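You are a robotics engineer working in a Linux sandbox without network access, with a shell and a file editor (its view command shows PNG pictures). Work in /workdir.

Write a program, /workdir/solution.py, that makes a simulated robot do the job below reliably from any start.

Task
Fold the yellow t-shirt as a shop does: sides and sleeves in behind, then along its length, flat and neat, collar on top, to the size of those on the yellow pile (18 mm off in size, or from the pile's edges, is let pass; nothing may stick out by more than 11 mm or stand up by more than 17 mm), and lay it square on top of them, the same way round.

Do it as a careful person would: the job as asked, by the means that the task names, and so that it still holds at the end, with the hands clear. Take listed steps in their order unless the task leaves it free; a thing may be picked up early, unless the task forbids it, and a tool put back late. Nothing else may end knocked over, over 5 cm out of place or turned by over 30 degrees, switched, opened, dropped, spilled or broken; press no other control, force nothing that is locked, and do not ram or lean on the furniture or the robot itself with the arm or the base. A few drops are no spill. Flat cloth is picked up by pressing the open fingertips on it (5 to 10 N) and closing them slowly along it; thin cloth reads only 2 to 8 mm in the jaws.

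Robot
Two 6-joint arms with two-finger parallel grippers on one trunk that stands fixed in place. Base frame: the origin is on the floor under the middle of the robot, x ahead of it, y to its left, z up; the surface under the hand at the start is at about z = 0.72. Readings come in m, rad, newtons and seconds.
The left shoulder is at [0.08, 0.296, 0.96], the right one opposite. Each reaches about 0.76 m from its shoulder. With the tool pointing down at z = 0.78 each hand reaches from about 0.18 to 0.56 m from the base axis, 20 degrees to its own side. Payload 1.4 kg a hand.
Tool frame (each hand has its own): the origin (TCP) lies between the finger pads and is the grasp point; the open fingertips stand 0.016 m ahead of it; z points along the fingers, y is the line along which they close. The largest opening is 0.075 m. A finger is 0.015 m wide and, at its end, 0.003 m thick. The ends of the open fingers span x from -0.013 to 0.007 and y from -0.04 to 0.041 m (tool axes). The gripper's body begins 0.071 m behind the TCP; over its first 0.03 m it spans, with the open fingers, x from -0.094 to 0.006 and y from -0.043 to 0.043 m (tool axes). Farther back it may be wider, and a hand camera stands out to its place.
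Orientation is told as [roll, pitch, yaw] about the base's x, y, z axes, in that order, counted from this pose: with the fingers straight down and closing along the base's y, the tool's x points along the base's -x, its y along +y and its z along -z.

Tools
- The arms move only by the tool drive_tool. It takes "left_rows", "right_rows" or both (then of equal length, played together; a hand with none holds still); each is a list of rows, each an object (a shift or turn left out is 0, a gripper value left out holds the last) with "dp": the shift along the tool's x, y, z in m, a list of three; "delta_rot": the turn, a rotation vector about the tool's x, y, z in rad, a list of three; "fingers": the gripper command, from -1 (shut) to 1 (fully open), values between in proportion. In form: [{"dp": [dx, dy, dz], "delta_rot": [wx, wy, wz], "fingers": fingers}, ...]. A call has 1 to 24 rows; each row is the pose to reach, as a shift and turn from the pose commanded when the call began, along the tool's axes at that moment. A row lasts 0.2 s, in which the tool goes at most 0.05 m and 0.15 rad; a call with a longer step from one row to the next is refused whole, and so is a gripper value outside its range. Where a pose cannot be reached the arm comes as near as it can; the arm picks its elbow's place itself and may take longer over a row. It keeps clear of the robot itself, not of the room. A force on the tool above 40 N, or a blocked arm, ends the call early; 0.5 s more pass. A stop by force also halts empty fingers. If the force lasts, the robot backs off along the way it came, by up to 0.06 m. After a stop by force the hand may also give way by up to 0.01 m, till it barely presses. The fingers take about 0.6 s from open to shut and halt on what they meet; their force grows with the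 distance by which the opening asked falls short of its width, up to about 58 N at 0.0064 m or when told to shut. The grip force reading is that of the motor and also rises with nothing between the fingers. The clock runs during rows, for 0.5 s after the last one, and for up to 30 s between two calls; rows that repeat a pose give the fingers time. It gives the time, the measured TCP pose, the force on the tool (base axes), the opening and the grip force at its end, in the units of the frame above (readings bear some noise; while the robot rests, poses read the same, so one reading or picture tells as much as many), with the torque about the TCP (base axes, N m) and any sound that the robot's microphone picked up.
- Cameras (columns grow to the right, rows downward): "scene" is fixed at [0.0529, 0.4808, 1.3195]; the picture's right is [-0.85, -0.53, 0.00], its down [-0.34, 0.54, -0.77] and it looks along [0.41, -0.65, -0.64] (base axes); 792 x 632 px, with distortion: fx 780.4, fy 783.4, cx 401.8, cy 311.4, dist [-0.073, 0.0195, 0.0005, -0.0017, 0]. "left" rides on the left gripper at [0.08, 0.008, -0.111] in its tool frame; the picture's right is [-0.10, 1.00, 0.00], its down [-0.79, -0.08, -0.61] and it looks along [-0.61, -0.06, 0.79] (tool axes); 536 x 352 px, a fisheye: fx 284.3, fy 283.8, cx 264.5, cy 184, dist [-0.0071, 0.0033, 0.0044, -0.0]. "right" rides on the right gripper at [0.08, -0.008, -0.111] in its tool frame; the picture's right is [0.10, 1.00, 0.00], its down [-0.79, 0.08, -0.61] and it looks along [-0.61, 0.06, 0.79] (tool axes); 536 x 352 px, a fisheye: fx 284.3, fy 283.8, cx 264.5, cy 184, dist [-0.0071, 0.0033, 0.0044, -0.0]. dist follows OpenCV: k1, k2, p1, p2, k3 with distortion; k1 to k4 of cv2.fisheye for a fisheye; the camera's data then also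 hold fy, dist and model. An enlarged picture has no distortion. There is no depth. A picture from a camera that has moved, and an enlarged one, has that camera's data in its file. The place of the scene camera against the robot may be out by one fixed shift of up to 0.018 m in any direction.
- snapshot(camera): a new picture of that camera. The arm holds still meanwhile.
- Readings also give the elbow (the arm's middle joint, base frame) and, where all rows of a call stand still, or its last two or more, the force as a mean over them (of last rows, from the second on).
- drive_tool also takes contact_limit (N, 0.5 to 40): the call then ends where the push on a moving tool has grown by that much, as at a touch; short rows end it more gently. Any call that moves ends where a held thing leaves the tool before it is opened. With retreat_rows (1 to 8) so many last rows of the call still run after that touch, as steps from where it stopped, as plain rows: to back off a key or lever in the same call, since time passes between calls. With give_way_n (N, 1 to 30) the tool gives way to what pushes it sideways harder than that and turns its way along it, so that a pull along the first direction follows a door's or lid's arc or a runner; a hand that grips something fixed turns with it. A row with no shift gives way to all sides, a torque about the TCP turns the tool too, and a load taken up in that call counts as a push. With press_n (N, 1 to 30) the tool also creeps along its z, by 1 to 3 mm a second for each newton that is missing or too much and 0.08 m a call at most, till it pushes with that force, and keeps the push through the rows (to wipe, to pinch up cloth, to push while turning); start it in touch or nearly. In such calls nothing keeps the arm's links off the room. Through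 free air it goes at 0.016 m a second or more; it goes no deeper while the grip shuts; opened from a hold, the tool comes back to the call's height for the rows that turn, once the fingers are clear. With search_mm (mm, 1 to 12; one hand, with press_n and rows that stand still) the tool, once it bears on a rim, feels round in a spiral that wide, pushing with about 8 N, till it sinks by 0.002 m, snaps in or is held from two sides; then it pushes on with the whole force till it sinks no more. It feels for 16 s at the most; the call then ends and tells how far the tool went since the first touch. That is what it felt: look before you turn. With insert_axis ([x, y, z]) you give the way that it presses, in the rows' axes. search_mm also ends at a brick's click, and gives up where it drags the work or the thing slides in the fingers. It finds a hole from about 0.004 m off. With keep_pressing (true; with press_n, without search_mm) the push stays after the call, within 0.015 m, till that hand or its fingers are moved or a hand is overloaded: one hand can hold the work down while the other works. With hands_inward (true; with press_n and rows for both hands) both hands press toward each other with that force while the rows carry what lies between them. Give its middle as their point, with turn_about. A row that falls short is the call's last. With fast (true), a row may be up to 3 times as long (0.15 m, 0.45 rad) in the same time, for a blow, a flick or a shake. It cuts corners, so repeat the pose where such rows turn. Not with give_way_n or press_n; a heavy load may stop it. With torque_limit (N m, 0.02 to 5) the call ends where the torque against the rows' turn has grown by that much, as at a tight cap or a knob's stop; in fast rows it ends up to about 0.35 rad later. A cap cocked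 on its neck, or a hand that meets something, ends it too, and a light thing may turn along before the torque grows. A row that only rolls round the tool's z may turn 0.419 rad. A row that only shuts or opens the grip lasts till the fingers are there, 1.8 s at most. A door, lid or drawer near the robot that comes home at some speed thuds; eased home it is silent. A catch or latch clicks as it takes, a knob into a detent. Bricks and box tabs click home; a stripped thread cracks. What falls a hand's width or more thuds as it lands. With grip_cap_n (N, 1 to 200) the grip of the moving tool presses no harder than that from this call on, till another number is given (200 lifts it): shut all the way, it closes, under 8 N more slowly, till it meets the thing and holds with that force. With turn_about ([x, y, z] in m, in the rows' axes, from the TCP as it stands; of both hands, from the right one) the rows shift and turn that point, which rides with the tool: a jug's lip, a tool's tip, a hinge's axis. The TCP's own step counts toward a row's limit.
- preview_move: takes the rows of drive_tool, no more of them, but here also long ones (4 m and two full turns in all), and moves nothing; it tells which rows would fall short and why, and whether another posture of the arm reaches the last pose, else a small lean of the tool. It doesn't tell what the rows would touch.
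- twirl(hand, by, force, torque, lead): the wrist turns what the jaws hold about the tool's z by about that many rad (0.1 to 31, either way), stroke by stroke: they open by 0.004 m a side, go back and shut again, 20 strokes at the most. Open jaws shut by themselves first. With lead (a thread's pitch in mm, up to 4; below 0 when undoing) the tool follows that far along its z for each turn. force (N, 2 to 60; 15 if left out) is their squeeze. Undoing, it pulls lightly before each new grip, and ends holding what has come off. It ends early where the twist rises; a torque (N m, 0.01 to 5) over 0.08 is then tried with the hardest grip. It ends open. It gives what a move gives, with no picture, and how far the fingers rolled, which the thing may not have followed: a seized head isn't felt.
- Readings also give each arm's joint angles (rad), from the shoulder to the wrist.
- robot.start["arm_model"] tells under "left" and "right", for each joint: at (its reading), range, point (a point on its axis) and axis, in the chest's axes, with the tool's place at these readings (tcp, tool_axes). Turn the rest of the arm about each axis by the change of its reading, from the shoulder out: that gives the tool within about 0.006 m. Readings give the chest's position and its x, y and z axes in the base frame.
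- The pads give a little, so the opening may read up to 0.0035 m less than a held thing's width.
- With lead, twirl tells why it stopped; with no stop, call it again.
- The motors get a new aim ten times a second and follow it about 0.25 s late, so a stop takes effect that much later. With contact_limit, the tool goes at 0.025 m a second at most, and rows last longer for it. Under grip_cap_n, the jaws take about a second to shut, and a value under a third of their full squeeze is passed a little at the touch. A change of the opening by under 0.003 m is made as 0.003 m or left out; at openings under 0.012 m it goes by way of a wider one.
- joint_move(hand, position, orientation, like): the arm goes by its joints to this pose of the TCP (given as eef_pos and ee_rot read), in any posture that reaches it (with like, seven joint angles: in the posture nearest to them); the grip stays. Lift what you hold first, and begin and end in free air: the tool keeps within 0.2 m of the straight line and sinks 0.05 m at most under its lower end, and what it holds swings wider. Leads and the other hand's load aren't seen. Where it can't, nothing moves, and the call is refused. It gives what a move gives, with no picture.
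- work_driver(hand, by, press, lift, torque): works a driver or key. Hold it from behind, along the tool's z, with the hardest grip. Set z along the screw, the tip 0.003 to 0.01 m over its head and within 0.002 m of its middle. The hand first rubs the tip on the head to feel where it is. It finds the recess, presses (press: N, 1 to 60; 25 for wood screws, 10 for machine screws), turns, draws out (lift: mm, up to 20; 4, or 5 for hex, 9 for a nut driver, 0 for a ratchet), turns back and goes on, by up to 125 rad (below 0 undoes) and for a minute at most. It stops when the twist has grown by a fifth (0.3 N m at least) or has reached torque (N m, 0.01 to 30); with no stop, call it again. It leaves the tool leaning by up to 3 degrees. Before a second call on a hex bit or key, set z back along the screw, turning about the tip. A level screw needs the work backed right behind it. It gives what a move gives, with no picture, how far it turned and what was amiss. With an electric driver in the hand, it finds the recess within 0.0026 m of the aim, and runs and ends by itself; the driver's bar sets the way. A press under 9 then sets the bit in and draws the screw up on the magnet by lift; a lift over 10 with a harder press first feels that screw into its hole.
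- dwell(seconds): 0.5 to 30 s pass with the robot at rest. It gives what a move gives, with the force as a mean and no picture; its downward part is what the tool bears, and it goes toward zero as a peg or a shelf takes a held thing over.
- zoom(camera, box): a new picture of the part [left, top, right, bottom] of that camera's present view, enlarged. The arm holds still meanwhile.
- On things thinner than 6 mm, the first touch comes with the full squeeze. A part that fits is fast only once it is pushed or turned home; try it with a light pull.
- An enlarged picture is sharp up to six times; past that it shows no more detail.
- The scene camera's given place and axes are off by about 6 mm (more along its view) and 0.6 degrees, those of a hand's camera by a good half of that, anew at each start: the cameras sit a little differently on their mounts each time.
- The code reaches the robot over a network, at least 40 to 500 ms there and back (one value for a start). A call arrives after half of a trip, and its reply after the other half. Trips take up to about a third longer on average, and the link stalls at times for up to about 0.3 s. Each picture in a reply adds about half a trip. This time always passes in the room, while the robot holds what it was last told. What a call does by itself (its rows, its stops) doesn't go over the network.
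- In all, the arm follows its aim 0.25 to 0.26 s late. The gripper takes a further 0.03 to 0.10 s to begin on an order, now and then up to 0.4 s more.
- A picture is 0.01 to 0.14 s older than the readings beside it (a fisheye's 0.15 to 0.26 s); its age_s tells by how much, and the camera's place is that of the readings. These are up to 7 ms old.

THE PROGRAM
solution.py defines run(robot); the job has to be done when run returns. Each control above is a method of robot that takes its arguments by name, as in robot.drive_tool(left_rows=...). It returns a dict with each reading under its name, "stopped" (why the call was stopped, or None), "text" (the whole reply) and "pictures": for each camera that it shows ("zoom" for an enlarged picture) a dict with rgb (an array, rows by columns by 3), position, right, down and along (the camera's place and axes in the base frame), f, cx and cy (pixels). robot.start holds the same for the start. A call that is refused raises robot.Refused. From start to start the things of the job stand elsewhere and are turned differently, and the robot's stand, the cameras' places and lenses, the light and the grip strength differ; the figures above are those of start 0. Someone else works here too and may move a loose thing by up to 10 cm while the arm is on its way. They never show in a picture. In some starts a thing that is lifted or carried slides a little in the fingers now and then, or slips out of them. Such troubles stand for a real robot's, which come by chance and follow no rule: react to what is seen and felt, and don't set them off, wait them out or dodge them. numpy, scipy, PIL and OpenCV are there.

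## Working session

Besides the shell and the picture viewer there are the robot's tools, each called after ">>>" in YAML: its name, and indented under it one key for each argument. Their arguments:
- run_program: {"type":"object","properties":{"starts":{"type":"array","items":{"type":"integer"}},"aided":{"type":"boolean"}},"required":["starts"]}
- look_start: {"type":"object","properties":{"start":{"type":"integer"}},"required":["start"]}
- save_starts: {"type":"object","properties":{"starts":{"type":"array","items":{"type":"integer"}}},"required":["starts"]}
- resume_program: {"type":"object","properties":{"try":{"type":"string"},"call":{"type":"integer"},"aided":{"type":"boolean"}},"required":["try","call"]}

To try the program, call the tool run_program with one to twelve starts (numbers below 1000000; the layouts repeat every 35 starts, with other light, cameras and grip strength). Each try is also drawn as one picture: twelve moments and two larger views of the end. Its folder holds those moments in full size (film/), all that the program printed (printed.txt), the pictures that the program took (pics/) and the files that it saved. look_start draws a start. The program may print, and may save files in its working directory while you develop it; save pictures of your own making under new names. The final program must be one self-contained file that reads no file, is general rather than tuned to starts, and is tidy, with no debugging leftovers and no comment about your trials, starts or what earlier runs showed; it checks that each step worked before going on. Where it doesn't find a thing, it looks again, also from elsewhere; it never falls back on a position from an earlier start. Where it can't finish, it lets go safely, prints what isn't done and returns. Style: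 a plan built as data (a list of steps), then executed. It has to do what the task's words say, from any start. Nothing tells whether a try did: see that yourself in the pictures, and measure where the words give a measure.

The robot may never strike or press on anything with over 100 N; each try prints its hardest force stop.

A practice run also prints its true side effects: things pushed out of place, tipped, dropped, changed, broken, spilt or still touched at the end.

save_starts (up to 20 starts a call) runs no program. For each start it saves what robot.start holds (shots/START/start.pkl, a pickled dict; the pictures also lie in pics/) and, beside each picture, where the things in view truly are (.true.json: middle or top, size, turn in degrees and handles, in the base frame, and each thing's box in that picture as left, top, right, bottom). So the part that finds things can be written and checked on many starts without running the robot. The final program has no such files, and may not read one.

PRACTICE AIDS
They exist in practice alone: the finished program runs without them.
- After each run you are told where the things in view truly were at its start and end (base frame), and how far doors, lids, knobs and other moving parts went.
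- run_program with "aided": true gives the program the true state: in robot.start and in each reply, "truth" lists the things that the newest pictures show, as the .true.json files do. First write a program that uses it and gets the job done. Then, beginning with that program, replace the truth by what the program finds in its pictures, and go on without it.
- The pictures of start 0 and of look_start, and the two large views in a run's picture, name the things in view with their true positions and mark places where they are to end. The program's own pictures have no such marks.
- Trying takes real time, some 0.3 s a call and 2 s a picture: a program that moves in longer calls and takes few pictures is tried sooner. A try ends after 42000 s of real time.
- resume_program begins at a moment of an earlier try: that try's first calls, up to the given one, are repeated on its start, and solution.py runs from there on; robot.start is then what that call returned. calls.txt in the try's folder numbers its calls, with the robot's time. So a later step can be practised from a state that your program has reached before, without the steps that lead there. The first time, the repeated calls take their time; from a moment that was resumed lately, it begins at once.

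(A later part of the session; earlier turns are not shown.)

```bash
cd /workdir; cat src/e_job.py; cat src/z_dev.py src/x_extra.py src/x_ghost.py
```

```text
# ---------------------------------------------------------------- the job

ELSEWHERE = np.array([[0, 0, 0, 0, 0, 0], [0.03, 0.04, 0.05, 15, 0, 0], [-0.02, -0.04, 0.07, -15, -8, 0]])
SURVEY = [{"left": [0.28, 0.20, 0.975, -10, 0, 0], "right": [0.28, -0.30, 0.975, -10, 0, 0]},
          {"left": [0.28, 0.20, 0.975, -35, 0, 0], "right": [0.28, -0.15, 0.975, 25, 0, 0]}]
PARKED = [0.32, 0.30, 0.96, -20, 0, 0]
NEAR_PLACE = np.array([0.42, -0.195])     # where both hands reach the pile
FACING = (90, 25, 20)                     # toe and tilts that leave room for both hands at one end of the strip
FIRST_FOLD = 0.110
FLAP_SPARE, FLAP_ARC, FLAP_TOE = 0.016, 0.75, 0
MODE = "A"
HEM_END_AT = 0.187
GRIP_IN, GRIP_OPENING, GRIP_FORCE, GRIP_SWING, GRIP_SIDE = 0.035, 0.045, 10, 0, 0.078
RETURN_FORCE = 15
STAGES = (0.5, 0)
AGREE = 0.6


class Job:
    """The hands, and the shirt and the pile as last seen."""

    def __init__(self, robot):
        self.hands = Hands(robot)
        self.shirt = self.pile = self.home = None
        self.attempt = 0

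    def sight(self, pictures, guess, doubt, least_edges=20, **options):
        """The thing as the pictures show it, or None. The hands are then steered by what they saw."""
        thing = fit(pictures, guess, doubt, 2.5 * PLAY, **options)
        if thing.edge_count < least_edges or thing.agreement < AGREE:
            return None
        for picture in pictures:
            picture.arm.error = picture.error
        return thing

    def find(self, expected, view, name):
        """Look for a thing round the place where it is expected, from elsewhere if need be."""
        x, y = expected.place
        for shift in ELSEWHERE:
            for hand in view:
                self.hands.arms[hand].error = self.hands.arms[hand].usual_error
            self.hands.move({hand: view[hand] + shift for hand in view}, WIDE)
            pictures = self.hands.look(view)
            guess = search(pictures, expected.shape, (x - 0.13, x + 0.13, y - 0.13, y + 0.13), expected.heading + np.arange(-36, 37, 6))
            thing = self.sight(pictures, guess, 0.05, 35)
            if thing:
                return thing
        raise Trouble(f"the {name} is not to be seen as it should lie")

    def find_shirt(self):
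        y = self.shirt.place[1]
        view = {"left": [0.30, y + 0.17, 0.965, -15, 0, 0], "right": [0.28, min(y - 0.17, -0.1), 0.965, 22, 0, 0]}
        self.shirt = self.find(self.shirt, view, "shirt")

    def find_pile(self):
        view = {"right": [*self.pile.at(-0.05, 0), self.pile.shape.top + 0.19, self.pile.heading, 0, 0]}
        self.pile = self.find(self.pile, view, "pile")

    def look_again(self, thing, part, **options):
        """A thing's place by the part of it that is in view; as it was, if that cannot be made out."""
        seen = self.sight(self.hands.look(), Thing(part, thing.place, thing.heading, thing.warp), 0.03, **options)
        return Thing(thing.shape, seen.place, seen.heading, seen.warp) if seen else thing

    def take(self, poses_for, heights, opening, force=5):
        """Come down on the shirt by stages, see it anew from each, and pinch it."""
        for height in heights:
            self.hands.move(poses_for(height))
            self.shirt = self.look_again(self.shirt, self.shirt.shape)
        self.hands.pinch(poses_for(0), opening + 0.01 * self.attempt, force, (0.67, 0.33, 0) if self.attempt else STAGES)

    def tilts(self, places, heading, toe, least=(0, 0)):
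        return [max(self.hands.arms[hand].tilt_needed(place, heading - side * toe), tilt)
                for hand, place, side, tilt in zip(HANDS, places, (1, -1), least)]

    def turn(self, place, heading, points, yaw, opening, timing):
        """Slide the shirt to a new place and heading under both hands; a timing over 1 holds the shift back."""
        shirt, count = self.shirt, int(np.clip(abs(heading - self.shirt.heading) / 4.4, 10, 22))
        paths = {hand: [] for hand in HANDS}
        for k in np.r_[0, eased(count)]:
            share = k ** timing if timing > 1 else 1 - (1 - k) ** (1 / timing)
            stage = Thing(shirt.shape, shirt.place + (place - shirt.place) * share, shirt.heading + (heading - shirt.heading) * k, shirt.warp)
            for hand, point in zip(HANDS, np.array(points) * (1 + 0.01 * k)):
                paths[hand].append([*stage.at(*point), shirt.shape.top, stage.heading + yaw, 0, 0])
        self.hands.slide({hand: np.array(path) for hand, path in paths.items()}, 5, opening)
        self.shirt = Thing(shirt.shape, place, heading)

    def slide_pile(self, place, force):
        """Press on the middle of the pile and draw it to a place."""
        pile, way = self.pile, place - self.pile.place
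        steps = np.r_[0, eased(int(np.clip(np.linalg.norm(way) / 0.015, 5, 24)))]
        self.hands.slide({"right": np.array([[*(pile.place + way * k), pile.shape.top + 0.005, pile.heading, 0, 0] for k in steps])}, force, WIDE)
        self.pile = Thing(pile.shape, place, pile.heading)

    def pile_left(self):
        return max(self.pile.at(u, WIDTH / 2 + 0.008)[1] for u in (-LENGTH / 2, LENGTH / 2))

    def let_go(self):
        """Lay down what the hands hold, open them and raise them."""
        hands = self.hands
        if any(HOLDING < arm.opening < 0.022 for arm in hands.arms.values()):
            tips = [arm.tip() for arm in hands.arms.values()]
            floor = PILE_TOP if any(np.linalg.norm(tip[:2] - self.pile.place) < 0.16 for tip in tips) else TABLE
            goals = hands.shifted(HANDS, [0, 0, min(floor + 0.03 - min(tip[2] for tip in tips), 0)])
            hands.move({hand: goal * [1, 1, 1, 1, 1, 0.4] for hand, goal in goals.items()})
        hands.release([0, 0], 0.04)


def survey(job):
    """Find the shirt and the pile, and learn the arms' errors from the shirt's known outline."""
    pictures = []
    for view in SURVEY:
        job.hands.move({hand: view[hand] + ELSEWHERE[job.attempt] for hand in HANDS}, WIDE)
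        pictures += job.hands.look()
    guess = search(pictures, FLAT, (0.28, 0.64, -0.2, 0.28), np.arange(-40, 41, 5))
    shirt = fit(pictures, guess, 0.05, ERROR_SPREAD, (0.06, 0.045, 0.03, 0.018, 0.01, 0.008))
    if shirt.edge_count < 120 or shirt.agreement < 0.85:
        raise Trouble("no yellow t-shirt is seen lying flat")
    for arm in job.hands.arms.values():
        arm.usual_error = arm.error = np.mean([picture.error for picture in pictures if picture.arm is arm], 0)
    job.shirt = Thing(SHIRT, shirt.place, shirt.heading)
    area = (0.22, 0.58, -0.64, min(shirt.place[1] - 0.27, -0.18))
    job.pile = search([picture for picture in pictures if picture.arm.hand == "right"], PILE, area, np.arange(-40, 41, 5))


def pile_is_seen(job):
    job.find_pile()


def turn_shirt(job):
    job.find_shirt()
    y = max(job.pile_left() + 0.305, min(job.shirt.place[1], 0.05))
    reach = np.clip(0.61 - job.shirt.at(0, 0.17)[0], 0.07, 0.1)
    job.turn(np.array([0.455, y]), 88, [(reach, 0.17), (-0.14, -0.115)], -40, 0.05, 0.5)


def shirt_lies_across(job):
    job.find_shirt()
    if abs(job.shirt.heading - 88) > 14 or abs(job.shirt.place[0] - 0.445) > 0.04:
        raise Trouble("the shirt does not lie across within reach")


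def fold_far_side_behind(job):
    """Hang the shirt from the line of its far fold, and lay it down on its face with that side on its back."""
    hands, toe = job.hands, 70

    def places():
        return [job.shirt.at(u, -FIRST_FOLD) for u in (0.1965, HEM + 0.045)]

    def over(height):
        return [*between(*places(), SHIRT.top + height), 0, toe, *tilts]

    def at(x, height, swing):
        return [x, y, TABLE + height, 0, 0.395, swing, toe, 10, 10]

    tilts = job.tilts(places(), job.shirt.heading - 90, toe)
    y = max(job.pile_left() + 0.275, min(job.shirt.place[1], 0.06))
    job.take(lambda height: abreast(over(height)), (0.08, 0.03), 0.03)
    lifted = np.add(over(0.075), [0.005, 0, 0, 0, 0, 7, 0, 0, 0])
    lifted[4], hanging, end = 0.395, at(0.66, 0.41, 55), 0.28
    hands.carry(abreast(curve([over(0), lifted], 4)))
    hands.carry(abreast(curve([lifted, at(0.6, 0.26, 33), hanging], 11)))
    hands.carry(abreast(curve([hanging, at(0.645, 0.37, 52), at(0.475, 0.2, 28), at(end + 0.11, 0.115, 22),
                               at(end + 0.022, 0.035, 18), at(end, 0.014, 18)], 19)))
    hands.release([-0.01, 0])
    job.shirt = Thing(BACK, [end - 0.008 + HALF, y], 90)


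def one_side_is_in(job):
    job.find_shirt()


def fold_other_side_in(job):
    """Take the far sleeve and the hem's far corner over onto the back."""
    hands, pinches = job.hands, {"left": (0.1325, -0.257), "right": (HEM + 0.03, -0.164)}
    tilts = job.tilts([job.shirt.at(*pinches[hand]) for hand in HANDS], job.shirt.heading - 90, FLAP_TOE)

    def over(height):
        return {hand: np.array([*job.shirt.at(*pinches[hand]), BACK.top + height, job.shirt.heading - 90 - side * FLAP_TOE, tilt, 0])
                for hand, tilt, side in zip(HANDS, tilts, (1, -1))}

    job.take(over, (0.08, 0.03), 0.03)
    paths = {}
    for hand, begin in over(0).items():
        way = job.shirt.at(pinches[hand][0], HALF) - begin[:2]
        flap = np.linalg.norm(way) - 2 * HALF
        way, travel = way / np.linalg.norm(way), 2 * flap - FLAP_SPARE
        arc = [(0, 0), (0.1, 0.4), (0.5, 1), (0.85, 0.45), (1, 0)]
        paths[hand] = curve([begin + np.r_[way * travel * k, FLAP_ARC * flap * rise + 0.012 * k, 0, (30 - begin[4]) * k, 0] for k, rise in arc], 16)
    hands.carry(paths)
    hands.release([-0.015, 0])
    job.shirt = Thing(STRIP, job.shirt.at(0, 0), job.shirt.heading)


def sides_are_in(job):
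    job.find_shirt()


def turn_strip(job):
    if MODE == "A":
        job.turn(np.array([0.405, 0.09]), 174, [(0.11, -0.065), (-0.11, 0.065)], -135, 0.05, 2)
    else:
        job.turn(np.array([0.50, 0.095]), 178, [(0.13, -0.065), (-0.065, 0.065)], -135, 0.05, 1.5)


def hem_is_far(job):
    job.find_shirt()


def fold_length(job):
    """Lift the hem by its corners, see where that has drawn the shoulders, and lay it on them."""
    hands, toe, side = job.hands, 35, 0.078

    def places():
        return [job.shirt.at(HEM + 0.027, v) for v in (-side, side)]

    def over(height):
        return [*between(*places(), STRIP.top + height), 0, toe, *tilts]

    def at(u, height, swing):
        x, y, z, heading, _ = between(job.shirt.at(u, -side), job.shirt.at(u, side), TABLE + height)
        return [x, y, z, heading, span, swing, *FACING]

    tilts = job.tilts(places(), job.shirt.heading - 180, toe, (20, 20))
    job.take(lambda height: abreast(over(height)), (0.08, 0.03), 0.035)
    begin, lifted = over(0), np.add(over(0.065), [0.005, 0.005, 0, 0, 0, 8, 5, 0, 0])
    span = begin[4]
    job.shirt = Thing(STRIP, [0.555, 0.103], 178, job.shirt.warp)
    hands.carry(abreast(curve([begin, lifted], 4)))
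    hands.carry(abreast(curve([lifted, at(-0.08, 0.19, 55)], 9)))
    halfway = at(0.1, 0.125, 25)
    hands.carry(abreast(curve([at(-0.08, 0.19, 55), at(0.005, 0.195, 42), halfway], 9)))
    job.shirt = job.look_again(job.shirt, COLLAR_END, reaches=(0.07, 0.045, 0.03, 0.018, 0.01, 0.008))
    hands.carry(abreast(curve([halfway, at(HEM_END_AT - 0.025, 0.05, 25), at(HEM_END_AT, 0.024, 25)], 9)))
    hands.release(0.02 * unit(job.shirt.heading))
    job.shirt = Thing(PACKET, job.shirt.at(NECK - LENGTH / 2, 0), job.shirt.heading)


def fold_length_b(job):
    hands, side = job.hands, 0.078

    def over(height):
        return [*between(*[job.shirt.at(0.198, v) for v in (-side, side)], STRIP.top + height), 0, *FACING]

    def at(u, height, swing):
        x, y, z, heading, _ = between(job.shirt.at(u, -side), job.shirt.at(u, side), TABLE + height)
        return [x, y, z, heading, span, swing, *FACING]

    job.take(lambda height: abreast(over(height)), (0.12, 0.04), 0.035)
    begin, lifted = over(0), over(0.065)
    span = begin[4]
    job.shirt = Thing(STRIP, [0.30, 0.10], 180, job.shirt.warp)
    hands.carry(abreast(curve([begin, lifted], 4)))
    hands.carry(abreast(curve([lifted, at(0.02, 0.25, 0)], 9)))
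    halfway = at(-0.085, 0.125, 0)
    hands.carry(abreast(curve([at(0.02, 0.25, 0), at(-0.005, 0.19, 0), halfway], 7)))
    job.shirt = job.look_again(job.shirt, HEM_END, reaches=(0.07, 0.045, 0.03, 0.018, 0.01, 0.008))
    end = HEM - 0.01 + 0.068
    hands.carry(abreast(curve([halfway, at(end + 0.025, 0.05, 10), at(end, 0.024, 12)], 9)))
    hands.release(-0.015 * unit(job.shirt.heading))
    job.shirt = Thing(PACKET, job.shirt.at(HEM - 0.01 + LENGTH / 2, 0), job.shirt.heading - 180)


def length_is_folded(job):
    job.find_shirt()


def fetch_pile(job):
    job.find_pile()
    job.home = job.home or job.pile
    job.slide_pile(NEAR_PLACE, 10)


def pile_is_near(job):
    job.find_pile()
    if np.linalg.norm(job.pile.place - NEAR_PLACE) > 0.022:
        raise Trouble("the pile is not within reach of both hands")


def lay_on_pile(job):
    """Hang the folded shirt from the corners of its open end, and lay it on the pile from the fold on."""
    hands, sign = job.hands, 1 if MODE == "A" else -1
    job.find_shirt()

    def places():
        return [job.shirt.at(LENGTH / 2 - GRIP_IN, v * sign) for v in (-GRIP_SIDE, GRIP_SIDE)]

    def over(height):
        return [*between(*places(), PACKET.top + height), GRIP_SWING * (height < 0.1), *stance]

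    def on_pile(u, height, swing):
        return [*job.pile.at(u, 0), PILE_TOP + height, job.pile.heading, span, swing, *FACING]

    stance = FACING if MODE == "A" else (70, *job.tilts(places(), job.shirt.heading, 70, FACING[1:]))
    job.take(lambda height: abreast(over(height)), (0.13, 0.05), GRIP_OPENING, GRIP_FORCE)
    length = np.linalg.norm(job.shirt.at(LENGTH / 2, 0) - job.shirt.at(-LENGTH / 2, 0))
    begin, lifted = over(0), np.add(over(0.07), [0.01 * sign, 0, 0, 0, 0, 0, 0, 0, 0])
    span, end = begin[4], length / 2 - GRIP_IN - GRIP_OPENING / 2 - 0.005
    hanging = [0.38, begin[1] - 0.03, TABLE + 0.29, begin[3] / 2, span, 10, *FACING]
    hands.carry(abreast(curve([begin, lifted], 4)))
    hands.carry(abreast(curve([lifted, hanging], 8)))
    hands.carry(abreast(curve([hanging, on_pile(-0.125, 0.24, 5)], 11)))
    job.pile = job.look_again(job.pile, PILE)
    halfway = on_pile(-0.03, 0.115, 5)
    hands.carry(abreast(curve([on_pile(-0.125, 0.24, 5), on_pile(-0.12, 0.195, 5), halfway], 8)))
    job.pile = job.look_again(job.pile, PILE_FAR_END)
    hands.carry(abreast(curve([halfway, on_pile(end - 0.025, 0.045, 10), on_pile(end, 0.02, 12)], 9)))
    hands.release(0.015 * unit(job.pile.heading), 0.04)
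    hands.move({"left": PARKED, "right": [*job.pile.at(-0.05, -0.06), 0.96, job.pile.heading + 20, 0, 0]}, WIDE)
    job.pile = Thing(ON_PILE, job.pile.place, job.pile.heading)


def shirt_is_on_pile(job):
    job.find_pile()


def return_pile(job):
    if job.home:
        job.hands.move({"left": PARKED})
        job.slide_pile(job.home.place, RETURN_FORCE)


def pile_is_home(job):
    if job.home:
        job.find_pile()
        if np.linalg.norm(job.home.place - job.pile.place) > 0.025:
            raise Trouble("the pile is not back in its place")


Step = namedtuple("Step", "name action check tries tidying", defaults=(2, False))

PLAN = [
    Step("find the shirt and the pile", survey, pile_is_seen, 3),
    Step("turn the shirt across", turn_shirt, shirt_lies_across),
    Step("fold the first side and sleeve in behind", fold_far_side_behind, one_side_is_in),
    Step("fold the second side and sleeve in behind", fold_other_side_in, sides_are_in),
    Step("turn the hem away from the robot", turn_strip, hem_is_far),
    Step("fold the shirt along its length", fold_length, length_is_folded),
    Step("draw the pile within reach", fetch_pile, pile_is_near, 3),
    Step("lay the shirt on the pile", lay_on_pile, shirt_is_on_pile),
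    Step("slide the pile back to its place", return_pile, pile_is_home, 2, True),
]


def carry_out(job, step):
    """Do a step till its check passes. Gives what is wrong in the end, or None."""
    before = job.shirt and job.shirt.shape, job.pile and job.pile.shape
    for job.attempt in range(step.tries):
        try:
            step.action(job)
            step.check(job)
            return None
        except Trouble as trouble:
            wrong = trouble
            try:
                job.let_go()
            except Trouble:
                break
            if before[0] and before != (job.shirt.shape, job.pile.shape):
                break
    return wrong


def run(robot):
    job, failed = Job(robot), False
    for step in PLAN:
        if failed and not step.tidying:
            print(f"Not done: {step.name}.")
            continue
        wrong = carry_out(job, step)
        if wrong:
            print(f"Not done: {step.name} ({wrong}).")
            failed = True


# ================================================================ development only
import builtins, inspect, pickle, time, traceback
_LOG, _TXT, _T0 = [], open('log.txt', 'w'), time.time()
def note(*a): builtins.print(*a, file=_TXT, flush=True)
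def _where():
    f, names = inspect.currentframe(), []
    while f:
        if f.f_code.co_name in ('carry_out', 'run', '_run'): break
        names.append(f.f_code.co_name); f = f.f_back
    return '/'.join(n for n in reversed(names) if n not in ('_where', 'drive_tool', 'snapshot', 'drive', '<listcomp>', '<dictcomp>', '_rec', '_fit', 'dwell', 'check'))
_JOB = []
class Spy:
    def __init__(s, robot): s.r, s.start, s.Refused, s.last = robot, robot.start, robot.Refused, robot.start; _LOG.append({**robot.start, 'tag': 'start'})
    def _rec(s, r, kind, **k): _LOG.append({**s.last, **r, 'tag': kind + _where(), **k}); return r
    def drive_tool(s, **a):
        r = s.last = s._rec(s.r.drive_tool(**a), '', args=a); n = len(a.get('left_rows') or a.get('right_rows'))
        note(len(_LOG) - 1, _LOG[-1]['tag'], n, f"t={r['clock']:.1f} real={time.time()-_T0:.0f}", r['stopped'] or '')
        for h in HANDS:
            if h + '_rows' in a and _JOB:
                arm = _JOB[0].hands.arms[h]; arm.read(r); _LOG[-1][h + '_tip'] = arm.tip(); _LOG[-1][h + '_aim'] = arm.pose
                note('     ', h[0], np.round(arm.tip(), 4), 'off', np.round((arm.tip() - arm.pose[:3]) * 1e3, 1), 'F', r[h + '_force'], r[h + '_opening'])
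        for l in r['text'].split('\n'):
            if 'reach' in l or 'sound' in l or 'left the' in l or 'leant' in l: note('    >>', l)
        return r
    def dwell(s, **a): r = s.last = s._rec(s.r.dwell(**a), 'dwell '); return r
    def snapshot(s, camera): return s._rec(s.r.snapshot(camera=camera), 'snap ')
_fit0 = fit
def fit(pictures, guess, *a, **k):
    t0 = time.process_time(); t = _fit0(pictures, guess, *a, **k); name = next(n for n, v in globals().items() if v is t.shape)
    _LOG[-1].setdefault('fits', []).append(dict(shape=name, place=t.place, heading=t.heading, warp=t.warp, n=t.edge_count, agree=t.agreement, errors=[(p.arm.hand, p.error) for p in pictures]))
    note('  FIT', len(_LOG) - 1, name, np.round(t.place, 4), round(t.heading, 1), np.round(t.warp.ravel() * 1e3).astype(int), t.edge_count, round(t.agreement, 2), f'cpu {time.process_time()-t0:.2f}')
    return t
def mark(job, name, cams=('scene',)):
    T = []
    for c in cams: T += job.hands.robot.snapshot(camera=c).get('truth') or []; _LOG[-1]['mark'] = name
    sh = next((t for t in T if 'neck' in t), None); pl = sorted({str(t): t for t in T if t['name'].startswith('folded')}.values(), key=lambda t: t['centre'][2])
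    if T: note('TRUTH', name, repr((sh, [(t['centre'], t['yaw'] + 90) for t in pl])))
_J0 = Job.__init__
def _init(s, robot): _J0(s, robot); _JOB.append(s)
Job.__init__ = _init
_T1 = Trouble.__init__
def _ti(s, *a): _T1(s, *a); note('TROUBLE', *a)
Trouble.__init__ = _ti
def _marked(step):
    def check(job):
        try: step.check(job)
        finally: mark(job, step.action.__name__)
    return step._replace(check=check)
_run = run
def run(robot):
    global PLAN
    key = next((tuple(np.round(t['centre'][:2], 3)) for t in robot.start.get('truth') or [] if 'neck' in t), None)
    v = VAR.get(key, VAR.get(None, {})); note('VAR', v); globals().update(v)
    if 'EXTRA' in globals(): EXTRA()
    PLAN = [_marked(s) for s in PLAN]
    try: _run(Spy(robot))
    except Exception: builtins.print(traceback.format_exc()[-600:]); note(traceback.format_exc())
    finally: pickle.dump(_LOG, open('log.pkl', 'wb'))
def EXTRA():
    d0 = Spy.drive_tool
    def drive_tool(s, **a):
        r = d0(s, **a); tag = _LOG[-1]['tag']
        if any(k in tag for k in globals().get('SCENE_AFTER', ())): s.snapshot('scene')
        return r
    Spy.drive_tool = drive_tool
    if MODE == 'B': PLAN[5] = PLAN[5]._replace(action=fold_length_b)
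SCENE_AFTER = ('carry', 'release')
def EXTRA():
    global fit, search
    if MODE == 'B': PLAN[5] = PLAN[5]._replace(action=fold_length_b)
    real = [True]; f0, s0, l0 = fit, search, Hands.look
    def fit(p, g, *a, **k):
        if real[0]: return f0(p, g, *a, **k)
        g.edge_count, g.agreement = 300, 1.; return g
    def search(p, shape, area, hs): return s0(p, shape, area, hs) if real[0] else Thing(shape, [(area[0]+area[1])/2, (area[2]+area[3])/2], np.mean(hs))
    Hands.look = lambda s, hands=HANDS: l0(s, hands) if real[0] else []
    def seen(job): pile_is_seen(job); real[0] = False
    PLAN[0] = PLAN[0]._replace(check=seen)
    Hands.check_hold = lambda s: None
    Hands.press = lambda s, poses, force, opening: s.move(poses, opening)
    Hands.pinch = lambda s, poses, opening, *a: s.move(poses, 0.004)
    globals()['mark'] = lambda *a: None
    w0 = Hands.follow
    def follow(s, paths, opening=None, **o):
        paths = {h: np.atleast_2d(p).copy() for h, p in paths.items()}; rows = {}
        if min(p[:, 2].min() for p in paths.values()) < .83:
            for h, p in paths.items():
                arm = s.arms[h]; rows[h + '_rows'] = [{'dp': (arm.rotation.T @ (q - arm.tcp)).tolist(), 'delta_rot': rotvec(arm.rotation.T @ R).tolist()} for q, R in arm.aims(p[-24:])]
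            try: t = s.robot.r.preview_move(**rows)['text'].replace('\n', ' ')
            except s.robot.Refused as e: t = 'REF ' + str(e)
            note('PREV', _where(), t)
        for p in paths.values(): p[:, 2] = np.maximum(p[:, 2], np.where(p[:, 1] < -.24, .81, .757))
        try: w0(s, paths, opening)
        except Trouble: pass
    Hands.follow = follow
```

```bash
cd /workdir; cat old/src014/e_job.py; cat old/src014/c_shapes.py
```

```text
# ---------------------------------------------------------------- the job

ELSEWHERE = np.array([[0, 0, 0, 0, 0, 0], [0.03, 0.04, 0.05, 15, 0, 0], [-0.02, -0.04, 0.07, -15, -8, 0]])
SURVEY = [{"left": [0.28, 0.20, 0.975, -10, 0, 0], "right": [0.28, -0.30, 0.975, -10, 0, 0]},
          {"left": [0.28, 0.20, 0.975, -35, 0, 0], "right": [0.28, -0.15, 0.975, 25, 0, 0]}]
SLANT = 50                            # the heading at which both hands reach the shirt's left side
SIDE_PINCHES = {"left": (0.1965, 0.095), "right": (HEM + 0.045, 0.095)}
SIDE_SPAN = 0.395
SIDE_END = -0.018
STRIP_PLACE = np.array([0.43, 0.115])
FOLD_SPAN, FOLD_TILTS = 0.16, (25, 20)
FOLD_AT = 0.003
LANDING, FOLD_END, FOLD_HEIGHT, FOLD_LEAN = 0.13, -0.108, 0.014, 28


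class Job:
    """The hands, and the shirt and the pile as last seen."""

    def __init__(self, robot):
        self.hands = Hands(robot)
        self.shirt = self.pile = self.home = None
        self.attempt = 0

    def sight(self, pictures, guess, doubt, least_edges=25):
        """The thing as the pictures show it, or None. The hands are then steered by what they saw."""
        thing = fit(pictures, guess, doubt, 2.5 * PLAY)
        if thing.edge_count < least_edges or thing.agreement < 0.7:
            return None
        for picture in pictures:
            picture.arm.error = picture.error
        return thing

    def find(self, expected, view, name):
        """Look for a thing round the place where it is expected, from elsewhere if need be."""
        x, y = expected.place
        for shift in ELSEWHERE:
            for hand in view:
                self.hands.arms[hand].error = self.hands.arms[hand].usual_error
            self.hands.move({hand: view[hand] + shift for hand in view}, WIDE)
            pictures = self.hands.look(view)
            guess = search(pictures, expected.shape, (x - 0.13, x + 0.13, y - 0.13, y + 0.13), expected.heading + np.arange(-60, 61, 6))
            guess.form = expected.form
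            thing = self.sight(pictures, guess, 0.05, 40)
            if thing:
                return thing
        raise Trouble(f"the {name} is not to be seen as it should lie")

    def find_shirt(self, expected):
        y = expected.place[1]
        view = {"left": [0.30, y + 0.17, 0.965, -15, 0, 0], "right": [0.28, min(y - 0.17, -0.1), 0.965, 22, 0, 0]}
        self.shirt = self.find(expected, view, "shirt")

    def find_pile(self, expected):
        self.pile = self.find(expected, {"right": [*expected.at(-0.05, 0), 0.96, expected.heading, 0, 0]}, "pile")

    def aim_at_shirt(self, poses_for, heights):
        """Come down on the shirt by stages, and see it anew from each."""
        for height in heights:
            self.hands.move(poses_for(height))
            seen = self.sight(self.hands.look(), self.shirt, 0.03)
            if seen is None:
                raise Trouble("the shirt is not where it was seen")
            self.shirt = seen

    def turn(self, place, heading, points, yaw, opening, delay):
        """Slide the shirt to a new place and heading under both hands; delay holds the shift back."""
        shirt, count = self.shirt, int(np.clip(abs(heading - self.shirt.heading) / 4.4, 10, 22))
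        paths = {hand: [] for hand in HANDS}
        for k in np.r_[0, eased(count)]:
            stage = Thing(shirt.shape, shirt.place + (place - shirt.place) * k ** delay, shirt.heading + (heading - shirt.heading) * k)
            for hand, point in zip(HANDS, np.array(points) * (1 + 0.01 * k)):
                paths[hand].append([*stage.at(*point), shirt.shape.badge[2], stage.heading + yaw, 0, 0])
        self.hands.slide({hand: np.array(path) for hand, path in paths.items()}, 5, opening)
        self.shirt = Thing(shirt.shape, place, heading, shirt.form)

    def pile_left(self):
        return max(self.pile.at(u, WIDTH / 2 + 0.008)[1] for u in (-LENGTH / 2, LENGTH / 2))

    def let_go(self):
        """Lay down what the hands hold, open them and raise them."""
        hands = self.hands
        if any(HOLDING < arm.opening < 0.015 for arm in hands.arms.values()):
            tips = [arm.tip() for arm in hands.arms.values()]
            floor = PILE_TOP if any(np.linalg.norm(tip[:2] - self.pile.place) < 0.2 for tip in tips) else TABLE
            goals = hands.shifted(HANDS, [0, 0, min(floor + 0.03 - min(tip[2] for tip in tips), 0)])
            hands.move({hand: goal * [1, 1, 1, 1, 1, 0.4] for hand, goal in goals.items()})
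            hands.release([0, 0])
        hands.move({hand: np.r_[hands.now(hand)[:2], max(hands.now(hand)[2], 0.88), hands.now(hand)[3:]] for hand in HANDS})


def survey(job):
    """Find the shirt and the pile, and learn the arms' errors from the shirt's known outline."""
    pictures = []
    for view in SURVEY:
        job.hands.move({hand: view[hand] + ELSEWHERE[job.attempt] for hand in HANDS}, WIDE)
        pictures += job.hands.look()
    guess = search(pictures, SHIRT, (0.28, 0.64, -0.2, 0.28), np.arange(-40, 41, 5))
    shirt = fit(pictures, guess, 0.05, ERROR_SPREAD, (0.06, 0.045, 0.03, 0.018, 0.01, 0.008))
    if shirt.edge_count < 120 or shirt.agreement < 0.85:
        raise Trouble("no yellow t-shirt is seen lying flat")
    for arm in job.hands.arms.values():
        arm.usual_error = arm.error = np.mean([picture.error for picture in pictures if picture.arm is arm], 0)
    job.shirt = shirt
    area = (0.22, 0.58, -0.64, min(shirt.place[1] - 0.27, -0.18))
    job.pile = search([picture for picture in pictures if picture.arm.hand == "right"], PILE, area, np.arange(-40, 41, 5))


def pile_is_seen(job):
    job.find_pile(job.pile)


def turn_shirt(job):
    job.find_shirt(job.shirt)
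    shirt = job.shirt
    room = np.clip(job.pile_left() + 0.315 - shirt.place[1], 0, 0.03) * (job.attempt == 0)
    sleeve = np.clip(0.62 - shirt.at(0, 0.17)[0], 0.08, 0.105)
    job.turn(np.array([0.495, shirt.place[1] + room]), SLANT, [(sleeve, 0.17), (-0.14, -0.12)], 0, 0.05, 1)


def side_is_in_reach(job):
    job.find_shirt(job.shirt)
    if abs(job.shirt.heading - SLANT) > 12 or job.shirt.at(*SIDE_PINCHES["right"])[0] < 0.245 or job.shirt.at(*SIDE_PINCHES["left"])[0] > 0.58:
        raise Trouble("the shirt's left side is out of reach")


def fold_sides(job):
    """Hang the shirt from its left fold, lay its right side down, and lay the body back over it."""
    hands = job.hands
    tilt = hands.arms["left"].tilt_needed(job.shirt.at(*SIDE_PINCHES["left"]), job.shirt.heading)

    def over(height):
        return {hand: [*job.shirt.at(*SIDE_PINCHES[hand]), TABLE + height, job.shirt.heading, tilt * (hand == "left"), 0] for hand in HANDS}

    job.aim_at_shirt(over, (0.08, 0.03))
    hands.pinch(over(0.005), 0.03 + 0.015 * job.attempt)
    middle, heading = job.shirt.at(*np.mean(list(SIDE_PINCHES.values()), 0)), job.shirt.heading
    origin = np.array([0.34, max(job.pile_left() + 0.275, min(0, job.shirt.place[1] + 0.04))])

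    def at(out, height, lean):
        return [*(origin + out * unit(-3)), TABLE + height, 87, lean, SIDE_SPAN, 8, 0]

    lifted = [*(middle + [0.012, -0.008]), TABLE + 0.08, heading + 2, 7, SIDE_SPAN, tilt, 0]
    swung = [*((middle + origin) / 2 + [0.02, 0]), TABLE + 0.27, (heading + 87) / 2, 26, SIDE_SPAN, tilt / 2 + 8, 4]
    hanging, spread, end = at(0, 0.41, 42), at(0.19, 0.2, 28), SIDE_END
    for waypoints, count in [
            ([[*middle, TABLE + 0.005, heading, 0, SIDE_SPAN, tilt, 0], lifted], 4),
            ([lifted, swung, hanging], 13),
            ([hanging, at(0.02, 0.37, 40), spread], 10),
            ([spread, at(end + 0.118, 0.118, 25), at(end + 0.022, 0.035, 25), at(end, 0.014, 25)], 12)]:
        hands.follow(abreast(curve(waypoints, count), facing=False))
        hands.check_hold()
    hands.release([-0.02, 0])
    job.shirt = Thing(STRIP, origin + (end + HALF_STRIP) * unit(-3), 87)


def sides_are_in(job):
    job.find_shirt(job.shirt)


def turn_strip(job):
    job.turn(STRIP_PLACE, np.clip(job.pile.heading / 2, -6, 6) - 3, [(0.115, 0.06), (-0.105, -0.06)], -45, WIDE, 2)


def strip_is_ahead(job):
    job.find_shirt(job.shirt)
    if abs(job.shirt.heading) > 16 or np.linalg.norm(job.shirt.place - STRIP_PLACE) > 0.04:
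        raise Trouble("the strip does not lie straight ahead")


def near_place(job):
    """Where both hands reach the pile."""
    return np.array([np.clip(job.home.place[0], 0.385, 0.415), -0.18])


def fetch_pile(job):
    job.find_pile(job.pile)
    pile = job.pile
    job.home = job.home or pile
    way = near_place(job) - pile.place
    steps = np.r_[0, eased(int(np.clip(np.linalg.norm(way) / 0.015, 5, 24)))]
    job.hands.slide({"right": np.array([[*(pile.place + way * k), PILE_TOP, pile.heading, 0, 0] for k in steps])}, 10, WIDE)
    job.pile = Thing(PILE, pile.place + way, pile.heading)


def pile_is_near(job):
    job.find_pile(job.pile)
    if np.linalg.norm(job.pile.place - near_place(job)) > 0.022:
        raise Trouble("the pile is not within reach of both hands")


def fold_onto_pile(job):
    """Hang the strip from its middle, and lay both halves on the pile, the hem's half below."""
    hands = job.hands

    def across(height, span=FOLD_SPAN, lean=0):
        left, right = job.shirt.form[:3], job.shirt.form[3:6]
        hem, middle, shoulder = (left - right) / 2
        heading = job.shirt.heading + np.degrees((shoulder - hem) / 0.46)
        return [*job.shirt.at(FOLD_AT, (hem + middle + shoulder) / 3), TABLE + height, heading, lean, span, *FOLD_TILTS]

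    def on_pile(along, height, lean):
        return [*job.pile.at(along, 0), PILE_TOP + height, job.pile.heading, lean, FOLD_SPAN, FOLD_TILTS[0] + 5 * (height > 0.2), FOLD_TILTS[1]]

    def carry(waypoints, count):
        hands.follow(abreast(curve(waypoints, count), facing=True))
        hands.check_hold()

    def see_pile(shape):
        seen = job.sight(hands.look(), Thing(shape, job.pile.place, job.pile.heading), 0.02)
        job.pile = Thing(PILE, seen.place, seen.heading) if seen else job.pile

    job.aim_at_shirt(lambda height: abreast(across(height, FOLD_SPAN + height - 0.04), facing=True), (0.15, 0.05))
    hands.pinch(abreast(across(0.009), facing=True), 0.04 + 0.015 * job.attempt)
    carry([across(0.009), across(0.08, lean=4)], 4)
    hanging = np.add(across(0.33, lean=32), [0.01, -0.06, 0, (job.pile.heading - job.shirt.heading) / 2, 0, 0, 0, 0])
    carry([across(0.08, lean=4), across(0.17, lean=12), hanging, on_pile(LANDING + 0.005, 0.29, 45)], 17)
    see_pile(PILE)
    carry([on_pile(LANDING + 0.005, 0.29, 45), on_pile(LANDING, 0.235, 42), on_pile(0.01, 0.125, 33)], 9)
    see_pile(PILE_NEAR_HALF)
    carry([on_pile(0.01, 0.125, 33), on_pile(-0.07, 0.055, FOLD_LEAN), on_pile(FOLD_END + 0.012, 0.027, FOLD_LEAN), on_pile(FOLD_END, FOLD_HEIGHT, FOLD_LEAN)], 10)
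    hands.release(-0.015 * unit(job.pile.heading))
    hands.move({"left": [0.3, 0.2, 0.96, -30, 0, 0], "right": [*job.pile.at(-0.05, -0.06), 0.96, job.pile.heading + 20, 0, 0]}, WIDE)
    job.shirt = Thing(FOLDED, job.pile.place, job.pile.heading)


def shirt_is_on_pile(job):
    job.find_pile(job.shirt)


def return_pile(job):
    """Push on the lowest shirt, along a line through the pile's middle."""
    if job.home is None:
        return
    hands, pile = job.hands, job.pile
    way = job.home.place - pile.place
    aside = np.clip(bearing(way) + 90 - pile.heading, -22, 22)
    direction = unit(pile.heading - 90 + aside)
    touch = pile.place - direction * (WIDTH / 2 + 0.007) / np.cos(np.radians(aside))

    def at(travel, z):
        return [*(touch + direction * travel), z, pile.heading + 90, -15, 0]

    travel = way @ direction
    hands.move({"right": at(-0.04, 0.88)}, WIDE)
    hands.move({"right": at(-0.04, TABLE + 0.011)})
    hands.follow({"right": curve([at(-0.04, TABLE + 0.011), at(travel, TABLE + 0.011)], int(np.clip(travel / 0.013 + 4, 6, 24)))})
    hands.follow({"right": curve([at(travel, TABLE + 0.011), at(travel - 0.025, TABLE + 0.02), at(travel - 0.035, 0.88)], 7)})
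    job.pile = Thing(pile.shape, pile.place + direction * travel, pile.heading, pile.form)


def pile_is_home(job):
    if job.home is None:
        return
    job.find_pile(job.pile)
    way = job.home.place - job.pile.place
    if np.linalg.norm(way) > 0.02 and way @ unit(job.pile.heading - 90) > 0.012:
        raise Trouble("the pile is not back in its place")


Step = namedtuple("Step", "name action check tries tidying", defaults=(3, False))

PLAN = [
    Step("find the shirt and the pile", survey, pile_is_seen),
    Step("turn the shirt within reach of both hands", turn_shirt, side_is_in_reach),
    Step("fold the sides and sleeves in behind", fold_sides, sides_are_in),
    Step("turn the shirt back", turn_strip, strip_is_ahead),
    Step("draw the pile within reach", fetch_pile, pile_is_near, 4),
    Step("fold the shirt along its length onto the pile", fold_onto_pile, shirt_is_on_pile),
    Step("push the pile back to its place", return_pile, pile_is_home, 4, True),
]


def carry_out(job, step):
    """Do a step till its check passes. Gives what is wrong in the end, or None."""
    for job.attempt in range(step.tries):
        try:
            if job.attempt and step.action in (fold_sides, turn_strip, fold_onto_pile):
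                job.find_shirt(job.shirt)
            step.action(job)
            step.check(job)
            return None
        except Trouble as trouble:
            wrong = trouble
            try:
                job.let_go()
            except Trouble:
                break
    return wrong


def run(robot):
    job, failed = Job(robot), False
    for step in PLAN:
        if failed and not step.tidying:
            print(f"Not done: {step.name}.")
            continue
        wrong = carry_out(job, step)
        if wrong:
            print(f"Not done: {step.name} ({wrong}).")
            failed = True

# ---------------------------------------------------------------- the shirts

BADGE_RADIUS = 0.030
HEM = -0.2435                         # the shirt's origin lies halfway along it, where it is folded
BADGE = 0.1165
NECK = [(0.2435, 0.071), (0.257, 0.059), (0.2465, 0.038), (0.242, 0.015)]
SIDE = [(HEM, 0.184), (0.0515, 0.185), (0.0385, 0.222), (0.1395, 0.286), (0.2155, 0.150)]
WIDTH, LENGTH, PILE_TOP = 0.215, 0.244, TABLE + 0.058
HALF_STRIP = 0.099                    # narrower than the pile: the side folds roll outward in the last fold


def both_sides(half, height):
    return [(u, v, height) for u, v in half] + [(u, -v, height) for u, v in reversed(half)]


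def strip_give(point, normal):
    """Each long edge may stand in or out at the hem, the middle and the shoulder; the hem may shift and slant."""
    along = [np.interp(point[0], [HEM, 0, 0.22], k) for k in np.eye(3)]
    return np.r_[np.multiply(along, normal[1] > 0.9), np.multiply(along, normal[1] < -0.9),
                 np.multiply([1, point[1] / 0.1], normal[0] < -0.9)]


def folded_give(point, normal):
    """Each of the four edges may stand in or out, and slant."""
    sides = np.array([normal[0], -normal[0], normal[1], -normal[1]]) > 0.7
    return np.r_[sides, sides * point[[1, 1, 0, 0]] / 0.1]


SHIRT = Shape(both_sides(SIDE + NECK, TABLE + 0.0035), (BADGE, 0, TABLE + 0.006), 0.002)
FLAP = Shape(SHIRT.corners, SHIRT.badge, 0.002, keep=lambda point: point[1] > 0.17)
STRIP = Shape(both_sides([(HEM, HALF_STRIP), (0.229, HALF_STRIP)] + NECK, TABLE + 0.010), (BADGE, 0, TABLE + 0.011), 0.004,
              strip_give, [0.012] * 6 + [0.004, 0.008])
PILE = Shape([(u, v, TABLE + 0.048) for u, v in [
    (-0.106, 0.090), (-0.052, 0.098), (0.024, 0.103), (0.090, 0.103), (0.123, 0.072), (0.120, -0.050), (0.113, -0.090),
    (0.090, -0.112), (0.0, -0.112), (-0.050, -0.108), (-0.110, -0.099), (-0.114, -0.040), (-0.110, 0.045)]],
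    (-0.014, 0.003, TABLE + 0.053), 0.003, tall=True)
FOLDED = Shape(both_sides([(-0.122, 0.108), (0.105, 0.108), (0.122, 0.075)], PILE_TOP + 0.012),
               (BADGE - 0.122, 0, PILE_TOP + 0.02), 0.004, folded_give, [0.01] * 4 + [0.006] * 4, tall=True)
PILE_NEAR_HALF = Shape(PILE.corners, PILE.badge, 0.003, keep=lambda point: point[0] < 0, tall=True)
```

```bash
cd /workdir; cat r4.py r5.py r6.py; ls runs | tr '\n' ' '; ls runs/014_start0 2>/dev/null; cat old/src014/d_move.py | head -60
```

```text
"""python r4.py RUN tag,tag,... [starts] : merged top views at the first fit with that tag"""
from r2 import *
def merged(P,place,hd,z,ur,vr,res):
    V=[topview(p,place,hd,z,ur,vr,res) for p in P]; M=[(v.min(2)>.08)*(v.max(2)>.3)*1.+1e-3 for v in V]
    return u8(sum(v*m[...,None] for v,m in zip(V,M))/sum(M)[...,None])
def runs(n,only=None):
    R=sorted((r[5:] for r in glob.glob(f'runs/{n}_*')),key=lambda r:int(r.split('start')[1]))
    return [r for r in R if not only or r.split('start')[1] in only]
if __name__=='__main__':
  ims=[]; tags=sys.argv[2].split(',')
  for tag in tags:
   for r in runs(sys.argv[1],sys.argv[3:]):
    L=load(r); I=fits(L,tag); im=np.zeros((280,270,3),np.uint8)
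    if I:
        P,F=fitpics(L,I[0]); im=merged(P,F['place'],F['heading'],.727,.28,.27,.002)[:280,:270]; lab(im,f"{r[9:]} {F['agree']:.2f}")
    ims.append(im)
  grid(ims,6)
"""python r5.py RUN tag box scale cols starts : scene pictures after calls whose tag contains tag"""
from r4 import *
x0,y0,x1,y1=eval(sys.argv[3]); k=float(sys.argv[4]); ims=[]
for r in runs(sys.argv[1],sys.argv[6:]):
    L=load(r)
    for i,d in enumerate(L):
        if d['tag'].startswith('snap') and 'scene' in d['pictures'] and any((t in L[i-1]['tag'] and not d.get('mark')) or t=='@'+d.get('mark','') for t in sys.argv[2].split(',')):
            ims.append(lab(cv2.resize(d['pictures']['scene']['rgb'][y0:y1,x0:x1],None,fx=k,fy=k,interpolation=cv2.INTER_AREA),f'{r[9:]} {i}'))
grid(ims,int(sys.argv[5]))
"""python r6.py RUN tag:k,... : close top views (one per camera) at the k-th fit with that tag"""
from r4 import *
ims=[]
for spec in sys.argv[2].split(','):
  tag,k=spec.split(':')
  for r in runs(sys.argv[1],sys.argv[3:]):
    L=load(r); I=fits(L,tag); im=np.zeros((280,280,3),np.uint8)
    if len(I)>int(k):
        P,F=fitpics(L,I[int(k)]); z=.795 if 'pile' in tag and 'lay_on' not in tag else .735; im=u8(topview(P[-1],F['place'],F['heading'],z,.168,.168,.0012))[:280,:280]
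        cv2.rectangle(im,(140-89,140-102),(140+89,140+102),(0,0,255),1); lab(im,f"{r[9:]} {F['agree']:.2f}")
    ims.append(im)
grid(ims,6)
002_start1 004_start0 005_start11 006_start19 006_start23 006_start5 008_start110 008_start145 008_start180 008_start40 008_start5 008_start75 009_start5 010_start0 010_start1 010_start13 010_start16 010_start19 010_start26 010_start3 010_start30 010_start34 010_start4 010_start7 010_start8 011_start11 011_start17 011_start20 011_start27 011_start28 012_start5 013_start0 013_start1 013_start13 013_start16 013_start19 013_start26 013_start3 013_start30 013_start34 013_start4 013_start7 013_start8 014_start215 014_start35 014_start38 014_start42 014_start43 014_start44 014_start48 014_start51 014_start57 014_start61 014_start64 014_start65 015_start16 015_start3 015_start30 016_start13 016_start7 017_start0 017_start1 017_start13 017_start16 017_start26 017_start3 017_start30 017_start4 017_start44 017_start5 017_start7 017_start8 

# ---------------------------------------------------------------- moving

ROW_SHIFT, ROW_TURN, CALL_ROWS = 0.048, 0.145, 24
HOLDING = 0.0012                      # shut jaws that read wider than this have cloth between them


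def finger_command(opening):
    return float(np.clip(2 * opening / WIDE - 1, -1, 1))


def abreast(rows, facing):
    """Both hands' poses from rows of x, y, z, heading, lean, span, left tilt, right tilt.

    The hands either follow each other along the heading and lean to its right,
    or face each other across it and lean along it.
    """
    x, y, z, heading, lean, span, *tilts = np.atleast_2d(rows).T
    paths = {}
    for hand, side, tilt in zip(HANDS, (1, -1), tilts):
        out = side * span / 2 * unit(heading + 90 * facing)
        yaw, swing = (heading - 90 * side, -side * lean) if facing else (heading, lean)
        paths[hand] = np.column_stack([x + out[0], y + out[1], z, yaw, tilt, swing])
    return paths


class Hands:
    """Both arms, with their grips and cameras."""

    def __init__(self, robot):
        self.robot = robot
        self.arms = {hand: Arm(hand, robot.start) for hand in HANDS}

    def drive(self, rows, **options):
        try:
            reply = self.robot.drive_tool(**{hand + "_rows": rows[hand] for hand in rows}, **options)
        except self.robot.Refused as refusal:
            raise Trouble(f"a move was refused: {refusal}") from refusal
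        for arm in self.arms.values():
            arm.read(reply)
        if reply["stopped"]:
            raise Trouble(f"a move was stopped: {reply['stopped']}")

    def follow(self, paths, opening=None, **options):
        """Take the fingertips through poses, a row for each, with more rows where a step is too long."""
        arms = [self.arms[hand] for hand in paths]
        stages = [[(arm.tcp, arm.rotation) for arm in arms]]
        for stage in zip(*(arm.aims(np.atleast_2d(paths[arm.hand])) for arm in arms)):
            steps = [(p0, r0, p1 - p0, rotvec(r0.T @ r1)) for (p0, r0), (p1, r1) in zip(stages[-1], stage)]
            count = 1 + int(max(max(np.linalg.norm(shift) / ROW_SHIFT, np.linalg.norm(turn) / ROW_TURN) for *_, shift, turn in steps))
            stages += [[(p0 + shift * k, r0 @ turned(turn * k)) for p0, r0, shift, turn in steps] for k in np.arange(1, count + 1) / count]
        grip = {} if opening is None else {"fingers": finger_command(opening)}
        for arm in arms:
            arm.pose = np.atleast_2d(paths[arm.hand])[-1]
        for first in range(0, len(stages) - 1, CALL_ROWS):
            begin, *chunk = stages[first:first + CALL_ROWS + 1]
            self.drive({arm.hand: [{"dp": (r0.T @ (stage[i][0] - p0)).tolist(), "delta_rot": rotvec(r0.T @ stage[i][1]).tolist(), **grip}
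                                   for stage in chunk] for i, (arm, (p0, r0)) in enumerate(zip(arms, begin))}, **options)
```

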